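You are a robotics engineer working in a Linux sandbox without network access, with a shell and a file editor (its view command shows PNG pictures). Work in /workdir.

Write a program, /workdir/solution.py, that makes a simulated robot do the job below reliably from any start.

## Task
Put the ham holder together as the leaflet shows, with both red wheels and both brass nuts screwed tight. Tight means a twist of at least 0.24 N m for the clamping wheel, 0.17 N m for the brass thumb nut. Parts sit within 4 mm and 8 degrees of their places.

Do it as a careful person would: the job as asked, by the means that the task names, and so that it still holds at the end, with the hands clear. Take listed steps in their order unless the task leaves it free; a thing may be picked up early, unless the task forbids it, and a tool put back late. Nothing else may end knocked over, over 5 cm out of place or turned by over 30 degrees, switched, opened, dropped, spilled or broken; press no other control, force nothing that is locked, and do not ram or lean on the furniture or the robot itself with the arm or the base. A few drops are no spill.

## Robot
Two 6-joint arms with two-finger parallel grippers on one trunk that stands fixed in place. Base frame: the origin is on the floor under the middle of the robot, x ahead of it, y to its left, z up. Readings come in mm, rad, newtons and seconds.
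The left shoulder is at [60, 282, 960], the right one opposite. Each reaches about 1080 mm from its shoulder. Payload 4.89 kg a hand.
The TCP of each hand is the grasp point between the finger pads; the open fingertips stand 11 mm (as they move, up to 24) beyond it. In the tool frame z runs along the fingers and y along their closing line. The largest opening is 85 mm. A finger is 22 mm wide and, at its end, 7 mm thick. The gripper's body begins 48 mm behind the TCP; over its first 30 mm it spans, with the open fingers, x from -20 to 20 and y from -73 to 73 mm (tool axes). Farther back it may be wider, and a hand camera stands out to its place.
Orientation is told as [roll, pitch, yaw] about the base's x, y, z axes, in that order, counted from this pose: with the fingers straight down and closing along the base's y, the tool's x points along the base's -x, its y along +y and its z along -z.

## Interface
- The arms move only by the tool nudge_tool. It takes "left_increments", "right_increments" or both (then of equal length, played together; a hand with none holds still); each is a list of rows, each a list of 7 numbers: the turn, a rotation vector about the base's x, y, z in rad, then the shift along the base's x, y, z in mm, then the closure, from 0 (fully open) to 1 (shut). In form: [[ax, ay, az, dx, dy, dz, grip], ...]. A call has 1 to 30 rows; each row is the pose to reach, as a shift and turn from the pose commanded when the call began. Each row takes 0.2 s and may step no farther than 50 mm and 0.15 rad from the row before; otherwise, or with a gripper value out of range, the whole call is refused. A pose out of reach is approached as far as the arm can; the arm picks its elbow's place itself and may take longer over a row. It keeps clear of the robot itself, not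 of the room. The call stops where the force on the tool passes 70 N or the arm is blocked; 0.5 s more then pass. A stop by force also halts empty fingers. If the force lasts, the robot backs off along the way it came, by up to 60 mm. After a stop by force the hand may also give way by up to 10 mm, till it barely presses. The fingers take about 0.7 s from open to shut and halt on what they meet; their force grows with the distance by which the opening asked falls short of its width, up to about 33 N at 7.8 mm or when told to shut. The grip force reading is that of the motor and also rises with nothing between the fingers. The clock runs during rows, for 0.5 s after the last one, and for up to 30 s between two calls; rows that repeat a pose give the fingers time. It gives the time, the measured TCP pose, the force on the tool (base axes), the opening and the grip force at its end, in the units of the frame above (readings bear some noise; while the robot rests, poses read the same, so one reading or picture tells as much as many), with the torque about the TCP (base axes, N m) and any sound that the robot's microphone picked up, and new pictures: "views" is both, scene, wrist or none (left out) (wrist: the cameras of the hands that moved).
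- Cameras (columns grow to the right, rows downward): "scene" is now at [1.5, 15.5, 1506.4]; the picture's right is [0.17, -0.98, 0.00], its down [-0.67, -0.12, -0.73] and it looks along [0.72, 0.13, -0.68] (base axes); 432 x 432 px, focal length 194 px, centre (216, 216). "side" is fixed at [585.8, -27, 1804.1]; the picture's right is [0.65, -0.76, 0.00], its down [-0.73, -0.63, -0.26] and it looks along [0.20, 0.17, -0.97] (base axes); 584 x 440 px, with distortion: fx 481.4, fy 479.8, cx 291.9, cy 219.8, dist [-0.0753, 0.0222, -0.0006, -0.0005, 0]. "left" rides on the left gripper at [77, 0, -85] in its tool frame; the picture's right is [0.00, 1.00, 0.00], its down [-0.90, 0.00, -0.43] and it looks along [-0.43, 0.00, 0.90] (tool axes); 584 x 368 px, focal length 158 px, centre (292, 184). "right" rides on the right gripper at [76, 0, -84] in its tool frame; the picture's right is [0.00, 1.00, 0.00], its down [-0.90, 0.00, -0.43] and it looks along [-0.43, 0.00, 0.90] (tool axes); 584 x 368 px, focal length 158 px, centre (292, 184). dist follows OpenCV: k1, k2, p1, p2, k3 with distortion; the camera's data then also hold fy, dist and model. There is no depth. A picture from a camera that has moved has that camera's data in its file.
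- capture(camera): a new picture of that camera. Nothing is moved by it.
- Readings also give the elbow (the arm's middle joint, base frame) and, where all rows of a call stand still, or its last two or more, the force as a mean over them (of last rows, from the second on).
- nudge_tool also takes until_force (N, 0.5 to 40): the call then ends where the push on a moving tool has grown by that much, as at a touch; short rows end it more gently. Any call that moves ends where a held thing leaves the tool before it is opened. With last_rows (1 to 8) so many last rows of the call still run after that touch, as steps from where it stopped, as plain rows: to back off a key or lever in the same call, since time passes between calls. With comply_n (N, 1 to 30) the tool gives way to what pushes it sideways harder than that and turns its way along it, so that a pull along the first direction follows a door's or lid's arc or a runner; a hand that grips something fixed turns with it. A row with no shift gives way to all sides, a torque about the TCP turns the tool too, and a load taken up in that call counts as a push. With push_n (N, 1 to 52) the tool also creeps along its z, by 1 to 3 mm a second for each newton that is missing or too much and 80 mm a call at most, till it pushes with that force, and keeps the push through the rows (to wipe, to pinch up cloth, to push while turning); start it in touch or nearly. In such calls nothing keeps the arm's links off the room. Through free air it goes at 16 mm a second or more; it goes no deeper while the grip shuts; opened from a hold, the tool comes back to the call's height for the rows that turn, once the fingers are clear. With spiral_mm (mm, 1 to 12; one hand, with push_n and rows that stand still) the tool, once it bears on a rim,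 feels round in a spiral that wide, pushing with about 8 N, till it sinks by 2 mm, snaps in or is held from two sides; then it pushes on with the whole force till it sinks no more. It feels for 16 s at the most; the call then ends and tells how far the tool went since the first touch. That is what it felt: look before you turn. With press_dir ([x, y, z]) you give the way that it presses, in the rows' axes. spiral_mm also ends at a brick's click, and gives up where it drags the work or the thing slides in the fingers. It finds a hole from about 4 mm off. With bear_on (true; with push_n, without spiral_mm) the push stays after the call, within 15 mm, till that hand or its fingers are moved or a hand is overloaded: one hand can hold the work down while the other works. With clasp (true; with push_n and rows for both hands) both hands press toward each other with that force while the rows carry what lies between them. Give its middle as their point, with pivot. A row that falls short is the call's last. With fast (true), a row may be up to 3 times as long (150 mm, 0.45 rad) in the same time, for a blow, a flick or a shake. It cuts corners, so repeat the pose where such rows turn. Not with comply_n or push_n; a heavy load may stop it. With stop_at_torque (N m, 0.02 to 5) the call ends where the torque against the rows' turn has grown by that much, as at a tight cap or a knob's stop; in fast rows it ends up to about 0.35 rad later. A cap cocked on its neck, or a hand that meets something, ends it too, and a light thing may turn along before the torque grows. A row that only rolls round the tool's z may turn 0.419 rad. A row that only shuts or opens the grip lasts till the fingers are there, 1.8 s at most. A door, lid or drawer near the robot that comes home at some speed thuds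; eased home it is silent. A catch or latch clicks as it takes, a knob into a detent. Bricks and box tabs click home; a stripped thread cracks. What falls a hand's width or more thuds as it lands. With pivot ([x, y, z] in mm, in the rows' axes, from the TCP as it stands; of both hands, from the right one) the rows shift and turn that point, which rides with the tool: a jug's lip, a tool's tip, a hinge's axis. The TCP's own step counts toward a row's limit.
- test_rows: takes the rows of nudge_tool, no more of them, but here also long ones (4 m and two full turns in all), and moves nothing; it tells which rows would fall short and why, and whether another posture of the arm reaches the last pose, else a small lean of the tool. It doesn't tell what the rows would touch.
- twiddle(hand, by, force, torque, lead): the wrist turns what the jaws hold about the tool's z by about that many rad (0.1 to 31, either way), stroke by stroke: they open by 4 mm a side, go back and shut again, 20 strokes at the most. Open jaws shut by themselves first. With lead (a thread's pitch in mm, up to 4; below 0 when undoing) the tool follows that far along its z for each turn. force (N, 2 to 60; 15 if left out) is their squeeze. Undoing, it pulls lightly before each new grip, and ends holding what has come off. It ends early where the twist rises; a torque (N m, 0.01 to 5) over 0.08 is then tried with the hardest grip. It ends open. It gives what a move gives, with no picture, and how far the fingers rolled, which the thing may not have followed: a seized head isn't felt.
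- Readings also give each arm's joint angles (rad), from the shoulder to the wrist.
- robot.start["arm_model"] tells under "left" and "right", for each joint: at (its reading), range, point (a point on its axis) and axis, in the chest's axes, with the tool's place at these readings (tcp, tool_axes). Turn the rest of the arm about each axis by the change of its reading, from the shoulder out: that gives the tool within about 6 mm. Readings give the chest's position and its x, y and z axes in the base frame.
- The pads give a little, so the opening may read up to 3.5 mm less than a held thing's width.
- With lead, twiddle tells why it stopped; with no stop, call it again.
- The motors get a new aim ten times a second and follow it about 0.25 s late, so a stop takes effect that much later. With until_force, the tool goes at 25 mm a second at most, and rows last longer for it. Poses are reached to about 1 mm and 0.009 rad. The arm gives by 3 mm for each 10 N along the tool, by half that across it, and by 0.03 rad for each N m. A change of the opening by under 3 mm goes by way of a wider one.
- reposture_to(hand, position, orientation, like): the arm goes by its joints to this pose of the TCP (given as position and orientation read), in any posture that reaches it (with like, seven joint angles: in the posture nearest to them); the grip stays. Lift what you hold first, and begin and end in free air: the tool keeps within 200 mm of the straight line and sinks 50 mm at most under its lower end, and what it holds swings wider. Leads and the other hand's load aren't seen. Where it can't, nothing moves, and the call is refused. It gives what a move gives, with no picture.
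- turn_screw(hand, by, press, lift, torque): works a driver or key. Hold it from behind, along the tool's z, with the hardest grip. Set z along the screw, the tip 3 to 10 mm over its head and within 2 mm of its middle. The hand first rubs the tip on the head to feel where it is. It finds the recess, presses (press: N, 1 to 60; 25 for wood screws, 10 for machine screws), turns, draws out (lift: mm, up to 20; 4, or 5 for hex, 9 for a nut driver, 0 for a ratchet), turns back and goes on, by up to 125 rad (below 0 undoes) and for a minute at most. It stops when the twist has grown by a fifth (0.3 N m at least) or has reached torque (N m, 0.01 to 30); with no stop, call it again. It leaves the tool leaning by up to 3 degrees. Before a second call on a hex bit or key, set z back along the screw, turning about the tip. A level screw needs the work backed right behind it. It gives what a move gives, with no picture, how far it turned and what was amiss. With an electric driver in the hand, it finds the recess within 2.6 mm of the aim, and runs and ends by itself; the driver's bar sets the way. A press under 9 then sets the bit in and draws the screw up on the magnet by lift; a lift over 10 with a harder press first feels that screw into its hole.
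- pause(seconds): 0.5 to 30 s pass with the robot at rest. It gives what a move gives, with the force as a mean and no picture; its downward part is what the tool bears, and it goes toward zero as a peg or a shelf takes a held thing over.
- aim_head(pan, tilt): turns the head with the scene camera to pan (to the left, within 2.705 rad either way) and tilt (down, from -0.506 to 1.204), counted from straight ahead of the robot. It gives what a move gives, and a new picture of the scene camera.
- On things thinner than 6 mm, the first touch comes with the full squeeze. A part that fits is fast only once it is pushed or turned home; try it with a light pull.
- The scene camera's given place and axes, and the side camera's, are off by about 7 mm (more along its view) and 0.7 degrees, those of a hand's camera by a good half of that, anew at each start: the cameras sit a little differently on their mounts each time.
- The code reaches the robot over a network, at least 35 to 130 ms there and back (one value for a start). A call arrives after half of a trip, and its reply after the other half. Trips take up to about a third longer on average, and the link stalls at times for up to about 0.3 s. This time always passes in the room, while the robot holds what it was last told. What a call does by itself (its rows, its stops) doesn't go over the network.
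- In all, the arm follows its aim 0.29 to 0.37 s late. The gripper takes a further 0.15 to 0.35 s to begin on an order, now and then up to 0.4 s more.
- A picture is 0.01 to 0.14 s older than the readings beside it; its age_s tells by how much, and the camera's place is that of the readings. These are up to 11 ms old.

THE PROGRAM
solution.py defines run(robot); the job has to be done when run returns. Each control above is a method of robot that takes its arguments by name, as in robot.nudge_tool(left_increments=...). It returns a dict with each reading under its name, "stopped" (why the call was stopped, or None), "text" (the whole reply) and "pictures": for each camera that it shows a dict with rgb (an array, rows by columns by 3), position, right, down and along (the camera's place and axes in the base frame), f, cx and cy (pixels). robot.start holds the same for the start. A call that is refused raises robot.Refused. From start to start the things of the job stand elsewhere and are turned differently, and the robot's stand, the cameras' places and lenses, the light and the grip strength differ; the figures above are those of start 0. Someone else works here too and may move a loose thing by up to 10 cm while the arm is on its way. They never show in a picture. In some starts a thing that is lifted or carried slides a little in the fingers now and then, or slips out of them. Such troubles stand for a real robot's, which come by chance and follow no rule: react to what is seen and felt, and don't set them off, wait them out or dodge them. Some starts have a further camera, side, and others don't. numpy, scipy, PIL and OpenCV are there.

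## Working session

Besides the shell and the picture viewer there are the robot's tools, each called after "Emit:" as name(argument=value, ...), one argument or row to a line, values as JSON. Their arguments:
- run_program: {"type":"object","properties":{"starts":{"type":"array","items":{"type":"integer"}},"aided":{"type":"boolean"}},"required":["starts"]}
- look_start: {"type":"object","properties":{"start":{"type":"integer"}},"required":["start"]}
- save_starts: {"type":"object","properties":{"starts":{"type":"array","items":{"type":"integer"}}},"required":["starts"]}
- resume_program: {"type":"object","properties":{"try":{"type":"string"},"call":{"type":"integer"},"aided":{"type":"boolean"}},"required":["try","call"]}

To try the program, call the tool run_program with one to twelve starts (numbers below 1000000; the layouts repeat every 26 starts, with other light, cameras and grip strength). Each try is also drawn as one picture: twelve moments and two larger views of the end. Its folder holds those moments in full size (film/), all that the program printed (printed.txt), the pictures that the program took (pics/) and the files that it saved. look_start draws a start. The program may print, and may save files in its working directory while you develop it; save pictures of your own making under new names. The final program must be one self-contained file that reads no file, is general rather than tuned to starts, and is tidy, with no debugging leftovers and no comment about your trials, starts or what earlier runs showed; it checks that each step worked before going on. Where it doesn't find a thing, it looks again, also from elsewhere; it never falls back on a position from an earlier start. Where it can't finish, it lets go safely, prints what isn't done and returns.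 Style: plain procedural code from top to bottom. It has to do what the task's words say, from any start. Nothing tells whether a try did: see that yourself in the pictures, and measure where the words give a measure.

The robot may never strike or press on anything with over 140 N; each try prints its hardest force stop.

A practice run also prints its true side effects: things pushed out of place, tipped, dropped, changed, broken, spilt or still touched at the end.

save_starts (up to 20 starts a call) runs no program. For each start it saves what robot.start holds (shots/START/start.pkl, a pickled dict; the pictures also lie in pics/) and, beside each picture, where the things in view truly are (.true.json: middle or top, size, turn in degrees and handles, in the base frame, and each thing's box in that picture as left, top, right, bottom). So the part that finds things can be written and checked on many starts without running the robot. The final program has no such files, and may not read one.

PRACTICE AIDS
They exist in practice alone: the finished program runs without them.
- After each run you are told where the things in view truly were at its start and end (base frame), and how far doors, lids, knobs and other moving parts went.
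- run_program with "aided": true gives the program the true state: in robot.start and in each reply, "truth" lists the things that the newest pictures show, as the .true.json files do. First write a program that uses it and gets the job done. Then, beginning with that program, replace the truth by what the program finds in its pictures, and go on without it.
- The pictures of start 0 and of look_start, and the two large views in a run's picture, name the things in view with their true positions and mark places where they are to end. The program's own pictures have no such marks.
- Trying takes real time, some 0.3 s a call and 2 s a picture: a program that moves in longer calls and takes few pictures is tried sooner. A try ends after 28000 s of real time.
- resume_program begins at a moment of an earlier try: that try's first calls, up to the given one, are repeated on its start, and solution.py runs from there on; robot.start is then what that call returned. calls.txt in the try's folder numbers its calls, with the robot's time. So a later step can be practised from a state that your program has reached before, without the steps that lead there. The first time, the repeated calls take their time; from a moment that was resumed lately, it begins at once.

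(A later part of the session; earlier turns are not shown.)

```bash
cd /workdir; cat src/a_models.py src/b_vision.py
```

```text
"""Put the ham holder together as its leaflet shows.

The hand cameras are calibrated on the parts themselves, and every part is located by fitting
its edge model to the pictures: on the table, in the fingers and again once it is in place.
The left hand does the fitting with its fingers upright. The board is slid to where that hand
reaches all of it, and parts that lie out of its reach are first brought nearer.

Lengths are in mm, angles in rad, poses are 4 x 4 matrices in the base frame.
"""
from functools import lru_cache
from itertools import product

import cv2
import numpy as np
from scipy.fft import irfft2, rfft2
from scipy.ndimage import distance_transform_edt
from scipy.spatial import ConvexHull, cKDTree
from scipy.spatial.transform import Rotation


# ---------------------------------------------------------------- geometry

def pose(xyz=(0, 0, 0), turn=(0, 0, 0)):
    T = np.eye(4)
    T[:3, :3] = Rotation.from_rotvec(turn).as_matrix()
    T[:3, 3] = xyz
    return T


def flat(x, y, z, yaw=0.0):
    return pose((x, y, z), (0, 0, yaw))


def moved(T, points):
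    return np.asarray(points, float) @ T[:3, :3].T + T[:3, 3]


def inv(T):
    return np.linalg.inv(T)


def yaw_of(T):
    return np.arctan2(T[1, 0] - T[0, 1], T[0, 0] + T[1, 1])


def tilt_of(T):
    return np.arccos(np.clip(T[2, 2], -1, 1))


def heading_of(T):
    """The yaw of a part's y axis, which stays level as the part is tipped."""
    return np.arctan2(-T[0, 1], T[1, 1])


def slid(rest, T):
    """The pose rest, shifted and turned on the level so as to come nearest to T."""
    return flat(T[0, 3], T[1, 3], rest[2, 3], yaw_of(T @ inv(rest))) @ pose(-rest[:3, 3]) @ rest


def turn_of(T):
    return Rotation.from_matrix(T[:3, :3]).as_rotvec()


def wrap(angle, period=2 * np.pi):
    return (angle + period / 2) % period - period / 2


def length(v):
    return np.linalg.norm(v, axis=-1)


def unit(v):
    return v / (length(v)[..., None] + 1e-12)


# ---------------------------------------------------------------- shapes of the parts

def box(x0, x1, y0, y1, z0, z1):
    return np.array([(x, y, z) for x in (x0, x1) for y in (y0, y1) for z in (z0, z1)], float)


def ring(r, z, x=0.0, y=0.0, n=24):
    a = np.arange(n) * 2 * np.pi / n
    return np.c_[x + r * np.cos(a), y + r * np.sin(a), np.full(n, float(z))]


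def peg(r, z0, z1, x=0.0, y=0.0, chamfer=0.0, n=24):
    rings = [ring(r, z0, x, y, n), ring(r, z1 - chamfer, x, y, n), ring(r - chamfer, z1, x, y, n)]
    return np.vstack(rings)


def mirrored(half_width, corners):
    """A (y, z) profile drawn out along x, and its mirror image."""
    return [np.array([(x, side * y, z) for x in (-half_width, half_width) for y, z in corners], float)
            for side in (1, -1)]


def planes_of(points):
    return np.unique(ConvexHull(points).equations.round(6), axis=0)


def depth_in(planes, points):
    """How far points lie inside a convex solid; below 0 they are outside."""
    return -(points @ planes[:, :3].T + planes[:, 3]).max(1)


def hull_edges(points, spacing):
    """Samples along a convex solid's edges: place, tangent, both face normals, spacing."""
    hull = ConvexHull(points)
    rows = []
    for i, (corners, others) in enumerate(zip(hull.simplices, hull.neighbors)):
        for k, j in enumerate(others):
            a, b = hull.equations[i, :3], hull.equations[j, :3]
            if i < j and a @ b < 0.9999:
                p, q = points[np.delete(corners, k)]
                n = max(1, int(length(q - p) / spacing))
                rows += [[*(p + (q - p) * (m + 0.5) / n), *unit(q - p), *a, *b, length(q - p) / n]
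                         for m in range(n)]
    return np.array(rows)


def hull_skin(points, spacing):
    """Evenly strewn samples of a convex solid's surface: place and normal."""
    hull = ConvexHull(points)
    a, b, c = points[hull.simplices].transpose(1, 0, 2)
    area = np.cumsum(length(np.cross(b - a, c - a)) / 2)
    k = np.arange(max(12, int(area[-1] / spacing ** 2))) + 0.5
    face = np.searchsorted(area, k / len(k) * area[-1])
    u, v = np.sqrt(k * 0.7549 % 1)[:, None], (k * 0.5698 % 1)[:, None]
    return np.c_[a[face] * (1 - u) + b[face] * u * (1 - v) + c[face] * u * v, hull.equations[face, :3]]


def shape(colour, pieces, studs=(), rims=(), period=2 * np.pi, spacing=2.0, hollow=False):
    """The model of a part, from convex pieces, studs on them and the rims (r, z, x, y) of holes.

    period is the turn about its upright axis after which it looks the same. A hollow part is open
    within its last rim.
    """
    solids = [*pieces, *studs]
    planes = [planes_of(s) for s in solids]
    edges, skin = [], []
    for i, solid in enumerate(solids):
        e = hull_edges(solid, spacing if i < len(pieces) else 2.0)
        s = hull_skin(solid, 1.5 * spacing if i < len(pieces) else 4.0)
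        for other in planes[:i] + planes[i + 1:]:
            e = e[depth_in(other, e[:, :3]) < -0.01]
            s = s[depth_in(other, s[:, :3]) < -0.01]
        edges.append(e)
        skin.append(s)
    for r, z, x, y in rims:
        n = int(max(12, np.pi * r))
        up = np.tile([0.0, 0.0, 1.0 if z > 0 else -1.0], (n, 1))
        tangent = np.cross(up, ring(1, 0, n=n))
        edges.append(np.c_[ring(r, z, x, y, n), tangent, up, 0 * up, np.full(n, 2 * np.pi * r / n)])
    corners = np.vstack(solids)
    cloud = np.vstack([corners] + [s[:, :3] for s in skin])
    if hollow:
        cloud[length(cloud[:, :2]) < rims[-1][0], 2] = 0
    return dict(colour=colour, period=period, planes=planes, solids=solids, hollow=hollow, edges=np.vstack(edges),
                skin=np.vstack(skin[:len(pieces)]), cloud=cloud, corners=corners[ConvexHull(corners).vertices],
                radius=length(corners[:, :2]).max(), height=corners[:, 2].max())


# Each part has its origin in its underside; on the board, all x axes point to the rod's end.
BOARD_TOP, BOSS_X, STUD_TOP, POST_X, ROD_TOP = 24.0, -115.0, 45.0, 140.0, 169.0
HOLE_X, ARM_STUD_X, ARM_STUD_Y, ARM_STUD_TOP = 25.0, -50.0, 60.0, 64.0
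DOWEL_IN_HOLDER, ROUND, ACROSS = 4.0, 1e-6, np.pi / 2
HOLES = {**dict.fromkeys(("post", "arm"), ((-HOLE_X, 0, 0), (HOLE_X, 0, 0))),
         **dict.fromkeys(("saddle", "bar"), ((0, -ARM_STUD_Y, 0), (0, ARM_STUD_Y, 0)))}

SHAPES = {
    "board": shape(
        "wood", [np.vstack([box(-200 + i, 200 - i, -75 + i, 75 - i, 4.3 + z, BOARD_TOP - z)
                            for i, z in ((0, 3), (0.88, 0.88), (3, 0))])],
        studs=[box(BOSS_X - 9.8, BOSS_X + 9.8, -9.8, 9.8, BOARD_TOP, 29.5),
               peg(3.9, 29.5, STUD_TOP, BOSS_X, chamfer=0.7, n=16),
               peg(6, BOARD_TOP, 38, POST_X - HOLE_X, chamfer=1, n=16),
               peg(4, BOARD_TOP, ROD_TOP, POST_X + HOLE_X, chamfer=0.7, n=16)], spacing=4.0),
    "dish": shape("grey", [np.vstack([ring(58, 0, n=64), ring(66, 17, n=64)])],
                  rims=[(15, 3, 0, 0), (62.5, 17, 0, 0)], period=ROUND, spacing=3.0, hollow=True),
    "cradle": shape(
        "black", [*mirrored(20, [(10.9, 0), (10.9, 4), (42, 0), (42, 4)]),
                  *mirrored(20, [(42, 0), (42, 4), (76, 42), (76, 46)]),
                  box(10.9, 20, -10.9, 10.9, 0, 4), box(-20, -10.9, -10.9, 10.9, 0, 4)], period=np.pi),
    "wheel": shape("red", [peg(17, 6.7, 20, n=48), peg(13.6, 0, 6.7, n=36)], rims=[(4.45, 20, 0, 0)], period=ROUND),
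    "nut": shape("brass", [peg(12.1, 5.3, 16, n=36), peg(8.6, 0, 5.3)], rims=[(3.4, 16, 0, 0)], period=ROUND),
    "holder": shape("white", [box(-20, 20, -20, 20, 0, 20)], period=np.pi / 2),
    "dowel": shape("wood", [np.vstack([ring(4.5, 0), peg(6, 1.5, 32, chamfer=1.5)])], period=ROUND, spacing=1.5),
    "post": shape("wood", [box(-45, 45, -20, 20, 0, 110)], spacing=2.5,
                  rims=[(r, z, x, 0) for z in (0, 110) for r, x in ((6.4, -HOLE_X), (4.65, HOLE_X))]),
    "arm": shape(
        "brown", [box(-34, 45, -20, 20, 0, 20), box(-66, -34, -75, 75, 0, 20)],
        studs=[peg(2.9, 20, ARM_STUD_TOP, ARM_STUD_X, y, chamfer=0.5, n=12) for y in (-ARM_STUD_Y, ARM_STUD_Y)],
        rims=[(6.35, 20, -HOLE_X, 0), (4.6, 20, HOLE_X, 0)]),
    "saddle": shape("wood", mirrored(14, [(0, 0), (0, 10), (36, 26), (75, 26), (75, 0)]),
                    rims=[(3.55, 26, 0, -ARM_STUD_Y), (3.55, 26, 0, ARM_STUD_Y)], period=np.pi),
    "bar": shape(
        "black", [box(-14, 14, -16, 16, 16, 21), *mirrored(14, [(16, 16), (16, 21), (36, 0), (36, 5)]),
                  *mirrored(14, [(36, 0), (36, 5), (75, 0), (75, 5)])],
        rims=[(3.6, 5, 0, -ARM_STUD_Y), (3.6, 5, 0, ARM_STUD_Y)], period=np.pi),
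}


def is_small(own):
    return SHAPES[own["kind"]]["radius"] < 25


def middle_of(own):
    return moved(own["T"], [0, 0, SHAPES[own["kind"]]["height"] / 2])


def tip_reach(gap):
    """How far the fingertips stand beyond the TCP."""
    return float(np.interp(gap, [0, 12, 25, 38.5, 51.4, 68.2, 85.3], [24, 24.4, 24, 22.8, 20.8, 16.8, 11.2]))


def finger_solids(gap):
    """Convex solids that hold the fingers, their links and the gripper's front: what its camera sees of it.

    The hand's frame lies in the TCP, with z up along the gripper, y along the closing line
    and the camera toward -x.
    """
    tip, g, crank = -tip_reach(gap), gap / 2, 0.8 * (1 - gap / 85) - 0.12
    y, z = 30.6 + 32 * np.cos(crank), 83.5 - 32 * np.sin(crank)
    knuckle = box(-20, 20, g - 3, g + 31, tip + 52, tip + 62)
    finger = [np.vstack([box(-11, 11, g, g + 7.5, tip, tip + 38), box(-8, 8, g, g + 14, tip + 18, tip + 38)]),
              np.vstack([box(-14, 14, g, g + 22, tip + 38, tip + 42), knuckle]),
              np.vstack([knuckle, box(-20, 20, 14, 48, 52, 95)]),
              np.vstack([box(-13, 13, g + 20, g + 31, tip + 50, tip + 62), box(-13, 13, 30, y + 9, z - 8, z + 9)])]
    return [*finger, *(s * (1, -1, 1) for s in finger), box(-20, 20, -30, 30, 48, 95)]


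@lru_cache(maxsize=None)
def hand_model(gap):
    """The fingers with the gripper's body, the box on its back, the camera and the wrist."""
    solids = [*finger_solids(gap), peg(41, 88, 150, n=12), box(0, 56, -22, 22, 72, 122),
              box(-102, 0, -24, 24, 68, 128), peg(48, 150, 290, n=12)]
    return dict(planes=[planes_of(s) for s in solids], corners=np.vstack(solids))


# ---------------------------------------------------------------- what the program knows

HANDS = ("left", "right")
NOMINAL_TABLE = 740.0
state = {}       # robot, newest readings, table height, camera mounts, map of the table
things = {}      # name -> dict(kind, T, hand that holds it or None, fitted)


def thing(kind, T):
    return dict(kind=kind, T=T, hand=None, fitted=False, astray=False, tried=[], glimpse=None, weighs=np.zeros(6))


def assembly():
    return [own for own in things.values() if own["fitted"]]


def cloud_of_things(*without):
    """Points all over the things that no hand holds."""
    clouds = [moved(own["T"], SHAPES[own["kind"]]["cloud"]) for own in things.values()
              if not own["hand"] and not any(own is other for other in without)]
    return np.vstack([np.zeros((0, 3)), *clouds])


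# ---------------------------------------------------------------- pictures

def camera_pose(picture):
    T = pose(picture["position"])
    T[:3, :3] = Rotation.from_matrix(np.c_[picture["right"], picture["down"], picture["along"]]).as_matrix()
    return T


def make_view(hand, picture, gap):
    told = camera_pose(picture)
    return dict(hand=hand, told=told, pose=told @ inv(state["mount"][hand]), gap=gap, f=picture["f"],
                centre=np.array([picture["cx"], picture["cy"]]) - 0.5,
                rgb=cv2.GaussianBlur(picture["rgb"].astype(np.float32), (0, 0), 0.6),
                fingers=[planes_of(solid) for solid in finger_solids(gap)])


def camera_of(view):
    return view["told"] @ state["correction"][view["hand"]]


def project(view, points):
    """Pixels of points, and whether they lie within the picture."""
    local = moved(inv(camera_of(view)), points)
    pixel = view["centre"] + view["f"] * local[..., :2] / np.maximum(local[..., 2:], 1.0)
    size = np.array(view["rgb"].shape[1::-1])
    return pixel, (local[..., 2] > 20) & (pixel > 2).all(-1) & (pixel < size - 3).all(-1)


def sample(image, pixels):
    pixels = np.asarray(pixels, np.float32)
    if pixels.ndim == 2:
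        return sample(image, pixels[:, None])[:, 0]
    return cv2.remap(image, pixels[..., 0], pixels[..., 1], cv2.INTER_LINEAR, borderMode=cv2.BORDER_REPLICATE)


def behind(points, eye, solids, margin):
    """Which points the solids, grown by margin, hide from the eye."""
    hidden = np.zeros(len(points), bool)
    for planes in solids:
        a = points @ planes[:, :3].T + planes[:, 3] - margin
        b = planes[:, :3] @ eye + planes[:, 3] - margin
        s = a / (a - b + 1e-12)
        enters = np.where((a > 0) & (b <= 0), s, 0).max(1)
        leaves = np.where((a <= 0) & (b > 0), s, 1).min(1)
        hidden |= (enters < leaves) & ~((a > 0) & (b > 0)).any(1)
    return hidden


def in_sight(view, points, own, others):
    """Which points of the thing own are in the picture and not hidden by it, the fingers or others."""
    eye = camera_of(view)[:3, 3]
    seen = project(view, points)[1]
    if not seen.any():
        return seen
    aim = unit(points[seen] - eye)
    index = np.flatnonzero(seen)
    blockers = [(view["pose"], view["fingers"], 1.0)]
    for other in [own] + [o for o in others if o is not own]:
        model = SHAPES[other["kind"]]
        middle = middle_of(other) - eye
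        near = length(np.cross(aim, middle)).min() < np.hypot(model["radius"], model["height"] / 2)
        if near and not model["hollow"]:
            blockers.append((other["T"], model["planes"], -0.15 if other is own else -0.5))
    for T, solids, margin in blockers:
        index = index[~behind(moved(inv(T), points[index]), moved(inv(T), eye), solids, margin)]
    seen[:] = False
    seen[index] = True
    return seen


def visible_edges(view, own, others):
    """The edge samples of a thing that show in a view: rows of its model, and which are outline."""
    edges = SHAPES[own["kind"]]["edges"]
    to_eye = moved(inv(own["T"]), camera_of(view)[:3, 3]) - edges[:, :3]
    a, b = (to_eye * edges[:, 6:9]).sum(1), (to_eye * edges[:, 9:12]).sum(1)
    rim = ~edges[:, 9:12].any(1)
    outline = np.where(rim, a > 0, a * b < 0)
    crease = (a > 0) & (b > 0) & ((edges[:, 6:9] * edges[:, 9:12]).sum(1) < 0.75)
    index = np.flatnonzero(outline | crease)
    index = index[in_sight(view, moved(own["T"], edges[index, :3]), own, others)]
    edges, outline = edges[index], outline[index]
    if outline.any() and not outline.all():
        pixel = project(view, moved(own["T"], edges[:, :3]))[0]
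        apart = outline | (cKDTree(pixel[outline]).query(pixel)[0] > 3)
        edges, outline = edges[apart], outline[apart]
    return edges, outline


def match_edges(view, own, edges, span):
    """For each edge sample, the picture's edge found across it within about span pixels."""
    points = moved(own["T"], edges[:, :3])
    pixel = project(view, points)[0]
    step = project(view, points + 0.1 * edges[:, 3:6] @ own["T"][:3, :3].T)[0] - pixel
    along = unit(step)
    across = np.c_[-along[:, 1], along[:, 0]]
    s = np.arange(-span - 1.5, span + 1.51, 0.25)
    line = pixel[:, None] + s[:, None] * across[:, None]
    profile = sum(sample(view["rgb"], line + w * along[:, None]) for w in (-0.8, 0, 0.8)) / 3
    slope, s = length(profile[:, 4:] - profile[:, :-4]), s[2:-2]
    peak = (slope[:, 1:-1] >= slope[:, 2:]) & (slope[:, 1:-1] > slope[:, :-2])
    merit = peak * np.minimum(slope[:, 1:-1], 60) * np.exp(-0.5 * (s[1:-1] / span) ** 2)
    best = merit.argmax(1) + 1
    contrast = slope[np.arange(len(best)), best] * (merit.max(1) > 0)
    share = np.clip(slope - 0.7 * contrast[:, None], 0, None) * (abs(s - s[best, None]) < 1.01)
    offset = (share * s).sum(1) / (share.sum(1) + 1e-9)
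    extent = np.minimum(length(step) * 10 * edges[:, 12], 3.0)
    return dict(points=points, across=across, offset=offset, extent=extent,
                sure=np.clip((contrast - 4) / 16, 0, 1))


def slopes(view, match, frame):
    """Change of the matched samples' offsets as they shift along and turn about the axes of frame."""
    camera = camera_of(view)
    local = moved(inv(camera), match["points"])
    n = match["across"]
    grad = np.c_[n, -(n * local[:, :2]).sum(1) / local[:, 2]] * view["f"] / local[:, 2:]
    grad = grad @ camera[:3, :3].T @ frame[:3, :3]
    return np.c_[grad, np.cross(moved(inv(frame), match["points"]), grad)]


def robust_step(J, offset, weight, stiffness, strain, scale):
    """Weighted least squares that discounts outliers, with springs to a first guess."""
    x = np.zeros(J.shape[1])
    for _ in range(8):
        w = weight / (1 + ((offset - J @ x) / scale) ** 2)
        H = J.T @ (J * w[:, None]) + np.diag(stiffness)
        x = np.linalg.solve(H, J.T @ (w * offset) - stiffness * strain)
    return x


LYING = (30, 30, 0.01, 1e-4, 1e-4, 0.5)      # freedom of a thing that lies flat: x, y, z and the turns
PLAY = (0.4, 0.4, 1e-3, 1e-5, 1e-5, 0.008)   # that of a part in its place
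ON_PINS = (0.3, 0.3, 2, 0.004, 0.004, 0.003)  # that of one on the way there
PERCHED = (20, 20, 8, 1e-4, 1e-4, 0.5)       # that of one that lies on something
ASKEW = (20, 20, 10, 0.2, 0.2, 0.3)          # that of one that leans on something


def best_of(fits):
    return max(fits, key=lambda f: f[0])


def fit(group, views, freedom=LYING, frame=None, spans=(6, 4, 2.5, 1.5, 1.5), focus=np.inf):
    """Move things as one till their edges meet those in the views; returns the share of outline found.

    freedom tells how far they may shift along and turn about the axes of frame. Edges farther
    than focus from its origin count less.
    """
    frame = pose(group[0]["T"][:3, 3]) if frame is None else frame
    stiffness, strain = 1 / np.array(freedom, float) ** 2, np.zeros(6)
    quality = 0.0
    for span in spans:
        rows = []
        for view, own in product(views, group):
            edges, outline = visible_edges(view, own, things.values())
            if len(edges) > 3:
                m = match_edges(view, own, edges, span)
                nearness = 1 / (1 + (length(m["points"] - frame[:3, 3]) / focus) ** 3)
                rows.append(np.c_[slopes(view, m, frame), m["offset"], m["sure"], m["extent"], outline, nearness])
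        if not rows:
            return 0.0
        rows = np.vstack(rows)
        J, (offset, sure, extent, outline, nearness) = rows[:, :6], rows[:, 6:].T
        x = robust_step(J, offset, sure * extent * nearness * (0.3 + 0.7 * outline), stiffness, strain, span / 3.5)
        strain += x
        for own in group:
            own["T"] = frame @ pose(x[:3], x[3:]) @ inv(frame) @ own["T"]
        found = (abs(offset - J @ x) < 0.9) * np.minimum(2 * sure, 1)
        quality = (found * extent * outline).sum() / ((extent * outline).sum() + 5)
    return quality


def fit_from(T, own, views, *freedom, **options):
    """Fit one thing, beginning at the pose T; returns the share of outline found and its pose."""
    own["T"] = T
    return fit([own], views, *freedom, **options), own["T"]


def calibrate(views, spans):
    """Fit the cameras' mounts, the table's height and the places of all things to the views at once."""
    lying = [own for own in things.values() if own["kind"] != "dowel"]
    size = 13 + 3 * len(lying)
    stiffness = 1 / np.array(2 * [6, 6, 10, 0.02, 0.02, 0.02] + [30] + len(lying) * [30, 30, 0.5]) ** 2
    strain = np.zeros(size)
    for span in spans:
        rows = []
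        for view in views:
            first = 6 * HANDS.index(view["hand"])
            for k, own in enumerate(lying):
                edges, outline = visible_edges(view, own, things.values())
                if len(edges) > 3:
                    m = match_edges(view, own, edges, span)
                    J = np.zeros((len(edges), size))
                    J[:, first:first + 6] = -slopes(view, m, camera_of(view))
                    J[:, [13 + 3 * k, 14 + 3 * k, 12, 15 + 3 * k]] = \
                        slopes(view, m, pose(own["T"][:3, 3]))[:, [0, 1, 2, 5]]
                    rows.append(np.c_[J, m["offset"], m["sure"] * m["extent"] * (0.3 + 0.7 * outline)])
        rows = np.vstack(rows)
        x = robust_step(rows[:, :size], rows[:, -2], rows[:, -1], stiffness, strain, span / 3.5)
        strain[:13] += x[:13]
        for hand, dx in zip(HANDS, x[:12].reshape(2, 6)):
            state["correction"][hand] = state["correction"][hand] @ pose(dx[:3], dx[3:])
        state["table"] += x[12]
        for own, (dx, dy, turn) in zip(lying, x[13:].reshape(-1, 3)):
            own["T"] = pose((dx, dy, x[12])) @ own["T"] @ flat(0, 0, 0, turn)
```

```bash
cd /workdir; cat src/c_search.py; 
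```

```text
# ---------------------------------------------------------------- searching by colour

CELL = 3.0
MAP_X, MAP_Y = 520 + CELL * np.arange(240), -510 + CELL * np.arange(480)
MAP = np.dstack([*np.meshgrid(MAP_X, MAP_Y, indexing="ij"), np.zeros((len(MAP_X), len(MAP_Y)))])


def ramp(value, start, end):
    return np.clip((value - start) / (end - start), 0, 1)


def paint(view, corners, mask):
    """Mark in mask what a convex solid covers in the picture."""
    pixel, inside = project(view, corners)
    if inside.any():
        cv2.fillConvexPoly(mask, cv2.convexHull(np.clip(pixel, -3000, 3000).astype(np.int32)), 1)


def colours_of(view):
    """How well each pixel matches each colour, judged against the blue of the table."""
    if "colours" not in view:
        rgb = view["rgb"]
        blue = rgb[(rgb[..., 2] > 1.25 * rgb[..., 0]) & (rgb[..., 2] > 40)]
        if len(blue) > 3000:
            state["blue"][view["hand"]] = np.median(blue, 0)
        r, g, b = np.log((rgb + 8) / (state["blue"][view["hand"]] + 8)).transpose(2, 0, 1).astype(np.float32)
        warm, green, light = r - b, g - (r + b) / 2, (r + g + b) / 3
        neutral, tinted = ramp(warm, 0.12, 0.25) * ramp(warm, 0.75, 0.6), ramp(warm, 0.5, 0.7)
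        glare = ramp(rgb[..., :2].min(-1), 215, 245)
        hand = np.zeros(rgb.shape[:2], np.uint8)
        for solid in finger_solids(view["gap"]):
            paint(view, moved(view["pose"], np.minimum(solid, (99, 99, 80))), hand)
        view["colours"] = dict(
            table=ramp(warm, 0.22, 0.12) * ramp(abs(green), 0.12, 0.06),
            black=neutral * ramp(light, 0.25, -0.1), grey=neutral * ramp(light, -0.35, -0.05),
            white=neutral * ramp(light, 0, 0.25), red=ramp(green, -0.1, -0.2),
            wood=tinted * ramp(green, 0, 0.03) * ramp(green, 0.22, 0.15),
            brown=tinted * ramp(green, 0.04, 0.01) * ramp(green, -0.16, -0.1),
            brass=np.maximum(ramp(warm, 0.3, 0.5) * ramp(green, 0.08, 0.15), 0.7 * glare),
            open=1 - hand.astype(np.float32))
    return view["colours"]


def on_level(view, image, z):
    """A picture as it falls on the map at height z, and how much each cell of that counts."""
    camera = camera_of(view)
    if "weight" not in view:
        ray = MAP + (0, 0, state["table"]) - camera[:3, 3]
        steep = np.clip(-100 * ray[..., 2] / (ray ** 2).sum(-1), 0, 1)
        view["weight"] = (steep ** 2 * (ray @ camera[:3, 2] > 20)).astype(np.float32)
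    lens = np.c_[np.eye(3)[:, :2] * view["f"], [*view["centre"], 1]]
    cells = np.array([[0, CELL, MAP_X[0]], [CELL, 0, MAP_Y[0]], [0, 0, z], [0, 0, 1]])
    shown, seen = (cv2.warpPerspective(np.float32(layer), lens @ inv(camera)[:3] @ cells, MAP.shape[1::-1],
                                       flags=cv2.INTER_LINEAR | cv2.WARP_INVERSE_MAP)
                   for layer in (image, colours_of(view)["open"]))
    return shown, seen * view["weight"]


def covered_by(view, known):
    """The pixels of a view that these things cover."""
    mask = np.zeros(view["rgb"].shape[:2], np.uint8)
    for own in known:
        for solid in SHAPES[own["kind"]]["solids"]:
            paint(view, moved(own["T"], solid), mask)
    return cv2.dilate(mask, np.ones((3, 3)))


ALIKE = {"wood": "wood brass", "white": "white grey brass", "grey": "grey white black brass",
         "black": "black grey", "brown": "brown wood", "red": "red", "brass": "brass"}


def unexplained(view, own, on_others):
    """Where a view shows a thing's colour and no other known thing accounts for it.

    If it may lie on others, only those of the very same colour are left out.
    """
    colour = SHAPES[own["kind"]]["colour"]
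    others = [(SHAPES[o["kind"]]["colour"], o) for o in things.values() if o is not own]
    alike = [o for theirs, o in others if colour in (theirs if on_others else ALIKE[theirs])]
    return colours_of(view)[colour] * (1 - covered_by(view, alike))


def top_view(model, T, x, y):
    """The height of a model's top over points of the map; -inf beside it."""
    top = np.full(x.shape, -np.inf)
    for planes in model["planes"]:
        a, b, c, d = (planes @ inv(T)).T[..., None, None]
        z = -(a * x + b * y + d) / np.where(abs(c) < 1e-6, 1e-6, c)
        upper, lower = np.where(c > -1e-6, z, np.inf).min(0), np.where(c <= -1e-6, z, -np.inf).max(0)
        top = np.maximum(top, np.where(upper > lower, upper, -np.inf))
    return top


def candidates(own, views, rest, count=3):
    """The likeliest poses of a thing that lies as rest does, by its colour and its shape from above."""
    model = SHAPES[own["kind"]]
    radius = length(moved(rest, model["corners"])[:, :2]).max()
    cells = int(radius / CELL) + 5
    x, y = np.mgrid[-cells:cells + 1, -cells:cells + 1] * CELL
    top = np.maximum(top_view(model, rest, x, y), 0).astype(np.float32)
    around = cv2.dilate(top, np.ones((9, 9))) * (cv2.dilate(top, np.ones((3, 3))) == 0)
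    weights = (top > 0) / (top > 0).sum() - 0.6 * (around > 0) / (around > 0).sum()
    level = np.round((top + around) / 8) * 8
    images = [unexplained(view, own, lowest_of(rest, model) > state["table"] + 3) for view in views]
    layers = []
    for z in np.unique(level):
        if abs(weights[level == z]).sum() > 0.03:
            shown, weight = np.stack([on_level(v, image, z) for v, image in zip(views, images)], 1)
            layer = (shown * weight).sum(0) / (weight.sum(0) + 0.003)
            layers.append((rfft2(layer), np.float32(weights * (level == z))))
    period = model["period"] if abs(rest[2, 2]) > 0.9 else np.pi if own["kind"] == "dowel" else 2 * np.pi
    yaws = np.arange(0, period, min(0.4, 12 / radius)) - period / 2
    scores = []
    for yaw in yaws:
        turn = cv2.getRotationMatrix2D((cells, cells), np.degrees(yaw), 1)
        spectrum = sum(layer * rfft2(cv2.warpAffine(kernel, turn, kernel.shape), MAP.shape[:2]).conj()
                       for layer, kernel in layers)
        scores.append(np.roll(irfft2(spectrum), (cells, cells), (0, 1)))
    score, best_yaw = np.max(scores, 0) * state["clear"], yaws[np.argmax(scores, 0)]
    found = []
    for _ in range(count):
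        cell = np.unravel_index(score.argmax(), score.shape)
        found.append((score[cell], flat(*MAP[cell][:2], 0, best_yaw[cell]) @ rest))
        score[length(MAP - MAP[cell]) < min(radius, 25)] = 0
    return found


def colour_share(own, views):
    """The share of a thing's surface, as the views see it, that has its colour."""
    model = SHAPES[own["kind"]]
    skin = model["skin"][::len(model["skin"]) // 300 + 1]
    points, normals = moved(own["T"], skin[:, :3]), skin[:, 3:] @ own["T"][:3, :3].T
    shown = [np.zeros(4)]
    for view in views:
        facing = points[(unit(camera_of(view)[:3, 3] - points) * normals).sum(1) > 0.3]
        pixel = project(view, facing[in_sight(view, facing, own, things.values())])[0]
        if len(pixel):
            shown.append(sample(colours_of(view)[model["colour"]], pixel))
    return np.concatenate(shown).mean()


def freedom_of(own):
    standing_round = SHAPES[own["kind"]]["period"] == ROUND and abs(own["T"][2, 2]) > 0.9
    return LYING[:5] + (1e-4,) if standing_round else LYING


def best_views(own, views, count=3):
    """The views that show most of a thing."""
    corners = moved(own["T"], SHAPES[own["kind"]]["corners"])

    def worth(view):
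        return project(view, corners)[1].mean() / length(camera_of(view)[:3, 3] - own["T"][:3, 3])

    return sorted(views, key=worth)[-count:]


def is_propped(own):
    """Whether a thing is higher than it would lie on the table, and another is there to bear it."""
    tipped = (0, ACROSS) if on_broad_face(own) else (pitch_of(own["kind"], own["T"]), 0)
    lying = dict(own, T=toppled(own["kind"], *tipped))
    return middle_of(own)[2] > middle_of(lying)[2] + 4 \
        and distance_to(own["T"], SHAPES[own["kind"]], cloud_of_things(own)) < 8


def locate(own, views, rests, freedom=None):
    """Find a thing anywhere on the table; returns how well the best pose matches, from 0 to 1, and that pose.

    With a freedom given, it is sought on or against something, and not on the table itself.
    """
    if own["kind"] in ("wheel", "nut"):
        found = [(score, flat(*T[:2, 3], 0) @ rest) for score, T in candidates(own, views, rests[0]) for rest in rests]
    else:
        found = [c for rest in rests for c in candidates(own, views, rest)]
    least, fits = max(0.15, 0.7 * max(score for score, _ in found)), [(0.0, own["T"])]
    for score, T in (f for f in found if f[0] > least):
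        on_side = abs(T[2, 2]) < 0.9
        turns = 12 if on_side and is_small(own) else 2 if on_side or own["kind"] in ("board", "post") else 1
        middle = pose(middle_of(dict(own, T=T)))
        for turn in np.arange(turns) * 2 * np.pi / turns:
            own["T"] = middle @ flat(0, 0, 0, turn) @ inv(middle) @ T
            showing = best_views(own, views)
            quality = fit([own], showing, freedom_of(own), middle)
            if freedom:
                quality = fit([own], showing, freedom, pose(middle_of(own)), (10, 8, 6, 4, 4, 2.5, 1.5, 1.5)) - 0.05
                quality *= is_propped(own)
            fits.append((0.7 * quality + 0.3 * score, own["T"]))
    return best_of(fits)


def locate_near(own, views, T, freedom, spans=(3, 2, 1.5)):
    """The same for a thing that can only be at or next to the pose T."""
    showing = best_views(dict(own, T=T), views)
    quality, T = fit_from(T, own, showing, freedom, spans=spans)
    return 0.7 * quality + 0.3 * colour_share(own, showing), T


# The ways in which a fallen part may lie, as turns about its y axis. A wheel or nut also rests on hub and rim at once.
PITCHES = {**dict.fromkeys(("board", "holder", "dish", "arm"), (0,)),
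           **dict.fromkeys(("cradle", "saddle", "bar"), (0, ACROSS, np.pi)), "dowel": (0, ACROSS),
           "post": (0, ACROSS, -ACROSS), "wheel": (0, 1.08, ACROSS, np.pi), "nut": (0, 0.94, ACROSS, np.pi)}
FOUND = 0.65


def pitch_of(kind, T):
    """Which of these ways a part at T comes nearest to."""
    return min(PITCHES[kind], key=lambda pitch: abs(wrap(pitch - np.arctan2(-T[2, 0], T[2, 2]))))


def on_broad_face(own):
    return own["kind"] == "post" and abs(own["T"][2, 1]) > 0.7


def toppled(kind, pitch, roll=0.0):
    """The pose of a part that is tipped by pitch or roll and rests on the table, with its middle over the origin."""
    T = pose(turn=(roll, pitch, 0)) @ flat(0, 0, -SHAPES[kind]["height"] / 2)
    return raised(T, state["table"] - min(T[2, 3], lowest_of(T, SHAPES[kind])))


def shown_well(own, view):
    """Whether a view shows most of a thing from near by."""
    skin = SHAPES[own["kind"]]["skin"]
    points = moved(own["T"], skin[::len(skin) // 60 + 1, :3])
    near = length(camera_of(view)[:3, 3] - own["T"][:3, 3]) < 380
    return near and in_sight(view, points, own, things.values()).mean() > 0.3 and project(view, points)[1].mean() > 0.9


def search(own, views):
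    """Find a thing that has gone astray: on its pins, in its holder, on the table, or on or against the board.

    Whatever sits on or in it has gone with it.
    """
    before, dowel, kind = own["T"], things["dowel"], own["kind"]
    riders = [o for o in things.values() if o is not own and (o["fitted"] and kind == "board"
              or o is dowel and kind == "holder" and length((dowel["T"] - before)[:3, 3]) < 8)]
    fits = [(0.0, before)]
    if "job" in own and length((before - goal_of(own))[:2, 3]) < 30:
        fits += [locate_near(own, views, raised(goal_of(own), height), ON_PINS)
                 for height in np.arange(0, own["job"]["entry"], 4)]
    if own is dowel:
        fits.append(locate_near(own, views, raised(things["holder"]["T"], DOWEL_IN_HOLDER), freedom_of(own)))
    pitches = PITCHES[kind] if own["tried"] else (0,)
    rests = [flat(0, 0, 0, np.pi) @ toppled(kind, pitch) for pitch in pitches]
    if own["tried"] and kind == "post":
        rests.insert(0, toppled(kind, 0, ACROSS))
    fits.append(locate(own, views, rests))
    if own["tried"] and own["glimpse"] is not None and best_of(fits)[0] < 0.85:
        quality, T = locate_near(own, views, own["glimpse"], ASKEW, (6, 4, 2.5, 1.5, 1.5))
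        fits.append((quality - 0.08, T))
    if own["tried"] and best_of(fits)[0] < 0.85:
        fits.append(locate(own, views, [raised(rest, BOARD_TOP) for rest in rests], PERCHED))
        leaning = product(rests[:1 if is_small(own) else 3], (6, 14, 27))
        fits.append(locate(own, views, [raised(rest, z) for rest, z in leaning], ASKEW))
    quality, T = best_of(fits)
    if SHAPES[kind]["period"] == ROUND and abs(T[2, 2]) < 0.99:
        T = T @ flat(0, 0, 0, np.arctan2(-T[2, 1], -T[2, 0]))
    trace("  search", kind, np.array([f[0] for f in fits]), before[:3, 3], T[:3, 3], np.degrees([tilt_of(T), heading_of(T)]))
    own.update(astray=quality < FOUND, T=before if quality < FOUND else T, glimpse=T if quality > 0.4 else None)
    for rider in riders:
        rider["T"] = own["T"] @ inv(before) @ rider["T"]


def review(views):
    """Check the loose things that the views show well, and search the views for those that are gone."""
    for own in things.values():
        if not (own["hand"] or own["fitted"] or own["astray"] or own["kind"] == "dowel"):
            showing, before = [view for view in views if shown_well(own, view)], own["T"]
            if showing:
                quality = fit([own], best_views(own, showing, 2), freedom_of(own), spans=(3, 1.5))
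                own.update(astray=quality < 0.4, T=before)
                if quality < 0.6: trace("  review", own["kind"], quality)
    for own in things.values():
        if own["astray"] and not own["hand"]:
            search(own, views)


# ---------------------------------------------------------------- the map of the table

def bare_table(views):
    """The cells of the map where any of the views shows the table itself."""
    bare = np.zeros(MAP.shape[:2], bool)
    for view in views:
        shown, weight = on_level(view, cv2.erode(colours_of(view)["table"], np.ones((2, 2))), state["table"])
        bare |= (shown > 0.7) & (weight > 0.004)
    return bare


def largest_patch(mask):
    """The rectangle round the largest connected patch of a mask."""
    count, labels, stats, _ = cv2.connectedComponentsWithStats(np.uint8(mask))
    patch = np.zeros(mask.shape, np.uint8)
    if count > 1:
        cells = cv2.findNonZero(np.uint8(labels == 1 + stats[1:, cv2.CC_STAT_AREA].argmax()))
        cv2.fillConvexPoly(patch, np.int32(cv2.boxPoints(cv2.minAreaRect(cells)).round()), 1)
    return patch > 0


def map_the_table(views):
    solid = cv2.morphologyEx(np.uint8(bare_table(views)), cv2.MORPH_OPEN, np.ones((5, 5)))
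    state["clear"] = largest_patch(solid)


def map_the_leaflet(views):
    """Take the large patch of the table that something other than a part hides for a steep heap."""
    masks = [cv2.dilate(covered_by(view, things.values()), np.ones((5, 5))) for view in views]
    hidden, weight = np.stack([on_level(view, mask, state["table"]) for view, mask in zip(views, masks)], 1)
    behind_part = np.take_along_axis(hidden, weight.argmax(0)[None], 0)[0] > 0.5
    unknown = state["clear"] & ~bare_table(views) & ~behind_part
    heap = largest_patch(cv2.morphologyEx(np.uint8(unknown), cv2.MORPH_OPEN, np.ones((9, 9))))
    height = np.minimum(4 * distance_transform_edt(heap) * CELL, 300)
    state["clear"] &= ~heap
    state["leaflet"] = (MAP + (state["table"] + height)[..., None] * (0, 0, 1))[::3, ::3][heap[::3, ::3]]


def footprint(own):
    mask = np.zeros(MAP.shape[:2], np.uint8)
    for solid in SHAPES[own["kind"]]["solids"]:
        cells = (moved(own["T"], solid)[:, 1::-1] - MAP[0, 0, 1::-1]) / CELL
        cv2.fillConvexPoly(mask, cv2.convexHull(np.round(cells).astype(np.int32)), 1)
    return mask > 0


def at_map(image, points):
    cells = np.round((points[..., :2] - MAP[0, 0, :2]) / CELL).astype(int)
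    return image[np.clip(cells[..., 0], 0, len(MAP_X) - 1), np.clip(cells[..., 1], 0, len(MAP_Y) - 1)]


def free_space(*without):
    """For each cell of the map, the distance to the table's edge or to the nearest thing."""
    free = state["clear"].copy()
    for own in things.values():
        if not own["hand"] and not any(own is other for other in without):
            free &= ~footprint(own)
    return distance_transform_edt(free) * CELL
```

```bash
cd /workdir; cat src/d_motion.py 
```

```text
# ---------------------------------------------------------------- the arms

class Trouble(Exception):
    """A step went wrong; the message says how."""


SIDE = {"left": 1, "right": -1}
SHOULDER = {hand: np.array([60.0, 420.0 * side, 960.0]) for hand, side in SIDE.items()}
ARM_SPAN, WRIST_OFFSET, WRIST_LINK, HAND_LENGTH, FULL_GAP = 817.0, 133.0, 100.0, 242.0, 85.3
STEEPEST = 1.1      # the hand is never tilted further from upright


def reading(hand, name):
    return np.array(state["readings"][f"{hand}_{name}"], float)


def hand_pose(hand):
    T = pose(reading(hand, "position"))
    T[:3, :3] = Rotation.from_euler("xyz", reading(hand, "orientation")).as_matrix()
    return T


def load_of(hand):
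    return next((own for own in things.values() if own["hand"] == hand), None)


def command(control, **arguments):
    try:
        reply = getattr(state["robot"], control)(**arguments)
    except state["robot"].Refused as refusal:
        raise Trouble(f"the robot refused a move: {refusal}") from None
    state["readings"].update(reply)
    why = reply["stopped"] or ""
    state["knocks"] += "passed its limit" in why or "blocked" in why
    for own in things.values():
        if own["hand"]:
            own["T"] = hand_pose(own["hand"]) @ own["in_hand"]
            if "left the tool" in why or reading(own["hand"], "finger_gap") < own["gap"] - 4:
                own.update(hand=None, astray=True, T=flat(*own["T"][:2, 3], state["table"], heading_of(own["T"])))
                raise Trouble("it has slipped out of the fingers")
    return reply


def felt(hand):
    """The force and torque on a hand at rest."""
    command("pause", seconds=0.5)
    return np.r_[reading(hand, "ft_force"), reading(hand, "torque")]


def look(hand):
    picture = state["robot"].capture(camera=hand)["pictures"][hand]
    return make_view(hand, picture, float(reading(hand, "finger_gap")))


def raised(T, height):
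    return pose((0, 0, height)) @ T


def way(corners, step):
    """Poses along a path. The yaw is never taken the short way round, where the wrist has its stop."""
    coordinates = [np.r_[T[:3, 3], turn_of(flat(0, 0, 0, -yaw_of(T)) @ T)[:2], yaw_of(T)] for T in corners]
    poses = []
    for a, b in zip(coordinates, coordinates[1:]):
        n = int(max(length(b[:3] - a[:3]) / step, length(b[3:] - a[3:]) / 0.125)) + 1
        poses += [flat(*c[:3], c[5]) @ pose(turn=(c[3], c[4], 0)) for c in np.linspace(a, b, n + 1)[1:]]
    return poses


def follow(hand, poses, **options):
    """Take a hand through poses; returns why it stopped, or None."""
    while poses:
        here, batch, poses = hand_pose(hand), poses[:28], poses[28:]
        if length(batch[0][:3, 3] - here[:3, 3]) > 49 or length(turn_of(batch[0] @ inv(here))) > 0.148:
            return "it fell short"
        rows = [[*turn_of(T @ inv(here)).tolist(), *(T - here)[:3, 3].tolist(), state["grip"][hand]]
                for T in batch]
        stopped = command("nudge_tool", **{f"{hand}_increments": rows}, **options)["stopped"]
        if stopped:
            return stopped
    return None


def move(hand, *corners, step=40, **options):
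    """Move a hand along straight lines."""
    return follow(hand, way([hand_pose(hand), *corners], step), **options)


def set_opening(hand, opening):
    """Open or shut the fingers; returns the gap they come to."""
    state["grip"][hand] = float(np.clip(1 - opening / FULL_GAP, 0, 1))
    command("nudge_tool", **{f"{hand}_increments": [[0.0] * 6 + [state["grip"][hand]]] * 2})
    return float(reading(hand, "finger_gap"))


def home_in(hand, goal, tolerance=0.55):
    """Correct the hand till it, or the underside of what it holds, stands at goal.

    The arm moves in steps of about a millimetre and half a degree, which sets the tolerance.
    """
    load = load_of(hand)
    point = load["in_hand"][:3, 3] if load else np.zeros(3)
    for _ in range(5):
        here = hand_pose(hand)
        error = moved(goal, point) - moved(here, point)
        if abs(turn_of(goal @ inv(here))).max() > 0.007:
            move(hand, goal, step=10)
        elif abs(error * (1, 1, 0.6)).max() > tolerance:
            move(hand, pose(error) @ here, step=10)
        else:
            return


# ---------------------------------------------------------------- reach and room

def arm_at(hand, H):
    """For a pose of the hand: the joints from wrist to shoulder, the reach to spare and the wrist's roll."""
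    shoulder, wrist = SHOULDER[hand], moved(H, [0, 0, HAND_LENGTH])
    x, y, _ = wrist - shoulder
    heading = np.arctan2(y, x) + SIDE[hand] * np.arcsin(min(1, WRIST_OFFSET / np.hypot(x, y)))
    across = np.array([-np.sin(heading), np.cos(heading), 0])
    link = unit(np.cross(across, H[:3, 2]))
    housing = wrist - WRIST_LINK * link
    forearm = housing + SIDE[hand] * WRIST_OFFSET * across
    roll = np.arctan2(-H[:3, 1] @ link, H[:3, 0] @ link)
    return [wrist, housing, forearm, shoulder], ARM_SPAN - length(forearm - shoulder), roll


def spare_reach(hand, H):
    """How much farther the arm could stretch at this pose; below 0 it is not to be used."""
    (_, housing, forearm, _), spare, roll = arm_at(hand, H)
    wound_up = abs(roll) > 2.9 or abs(yaw_of(H)) > 3.08 or abs(roll - yaw_of(H)) > 2
    near_singular = tilt_of(H) > STEEPEST or abs(unit(forearm - housing) @ H[:3, 2]) > 0.83
    return -100.0 if wound_up or near_singular else spare - 4


def spare_upright(x, y, z):
    """The same for the left hand, upright, at many points at once."""
    shoulder = SHOULDER["left"]
    level = np.sqrt(ARM_SPAN ** 2 - (z + HAND_LENGTH - shoulder[2]) ** 2)
    return np.hypot(level + WRIST_LINK, WRIST_OFFSET) - np.hypot(x - shoulder[0], y - shoulder[1]) - 4


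def drawn_in(hand, H):
    """The pose, drawn toward the shoulder as far as is needed to reach it."""
    for _ in range(3):
        joints, spare, _ = arm_at(hand, H)
        if spare >= 6:
            break
        H = pose(unit((joints[3] - joints[2]) * (1, 1, 0)) * (6 - spare)) @ H
    return H


def obstacles(*without):
    return np.vstack([cloud_of_things(*without), state["leaflet"]])


def lowest_of(T, model):
    return moved(T, model["corners"])[:, 2].min()


def distance_to(T, model, cloud, limit=30.0):
    """The distance from a model at pose T to a cloud of points, up to limit."""
    local = moved(inv(T), cloud[cloud[:, 2] > lowest_of(T, model) - limit])
    near = ((local > model["corners"].min(0) - limit) & (local < model["corners"].max(0) + limit)).all(1)
    if not near.any():
        return limit
    return min(limit, *(-depth_in(planes, local[near]).max() for planes in model["planes"]))


def room(hand, H, gap, cloud):
    """The least distance from the hand and its arm to a cloud of points; below 0 they meet."""
    model = hand_model(round(gap))
    if lowest_of(H, model) < state["table"] - 1:
        return -1.0
    least = distance_to(H, model, cloud)
    joints = arm_at(hand, H)[0]
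    for a, b in zip(joints, joints[1:]):
        lowest = min(a[2], b[2]) - 55
        high = cloud[cloud[:, 2] > lowest - 30] - a
        share = np.clip(high @ (b - a) / length(b - a) ** 2, 0, 1)
        least = min(least, lowest - state["table"], length(high - share[:, None] * (b - a)).min(initial=99) - 55)
    return least


def free_way(hand, goal, gap):
    """The corners of the lowest way to goal that keeps clear of everything: out, up, across and down."""
    load, cloud, start = load_of(hand), obstacles(), hand_pose(hand)

    def room_at(H):
        if not load:
            return room(hand, H, gap, cloud)
        T, model = H @ load["in_hand"], SHAPES[load["kind"]]
        return min(room(hand, H, gap, cloud), distance_to(T, model, cloud), lowest_of(T, model) - state["table"])

    def clear(a, b, least):
        return all(room_at(drawn_in(hand, H)) > least for H in way([a, b], 12))

    tight = min(3, room_at(start) - 1.5, room_at(goal) - 1.5)
    exits = [start, start @ flat(0, 0, 45)] + [pose(step) @ start for r in (25, 50, 90) for step in ring(r, 8, n=8)]
    for out in exits:
        if out is not start and not clear(start, out, tight):
            continue
        for margin, rise in product((20 if load else 22, 6), range(0, 300, 9)):
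            z = max(out[2, 3], goal[2, 3]) + rise
            up, across = (raised(T, z - T[2, 3]) for T in (out, goal))
            if room_at(drawn_in(hand, up)) > margin and clear(across, up, margin) and clear(out, up, tight) \
                    and clear(across, goal, tight):
                corners = [start, out, up, across, goal]
                return [b for a, b in zip(corners, corners[1:]) if abs(a - b).max() > 1e-3]
    raise Trouble("there is no free way for the hand")


def travel(hand, goal, opening=None):
    """Take a hand to goal, or as near to it as the arm reaches."""
    corners = free_way(hand, goal, max(float(reading(hand, "finger_gap")), opening or 0))
    if opening is not None:
        state["grip"][hand] = 1 - opening / FULL_GAP
    poses = [drawn_in(hand, H) for H in way([hand_pose(hand), *corners], 30 if load_of(hand) else 40)]
    stopped = move(hand, *poses, step=48)
    if stopped or length((hand_pose(hand) - drawn_in(hand, goal))[:3, 3]) > 15:
        raise Trouble(f"the {hand} hand did not get through")


def park(hand):
    place = flat(500, 560 * SIDE[hand], state["table"] + 280)
    if length((hand_pose(hand) - place)[:3, 3]) > 20:
        travel(hand, place)
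```

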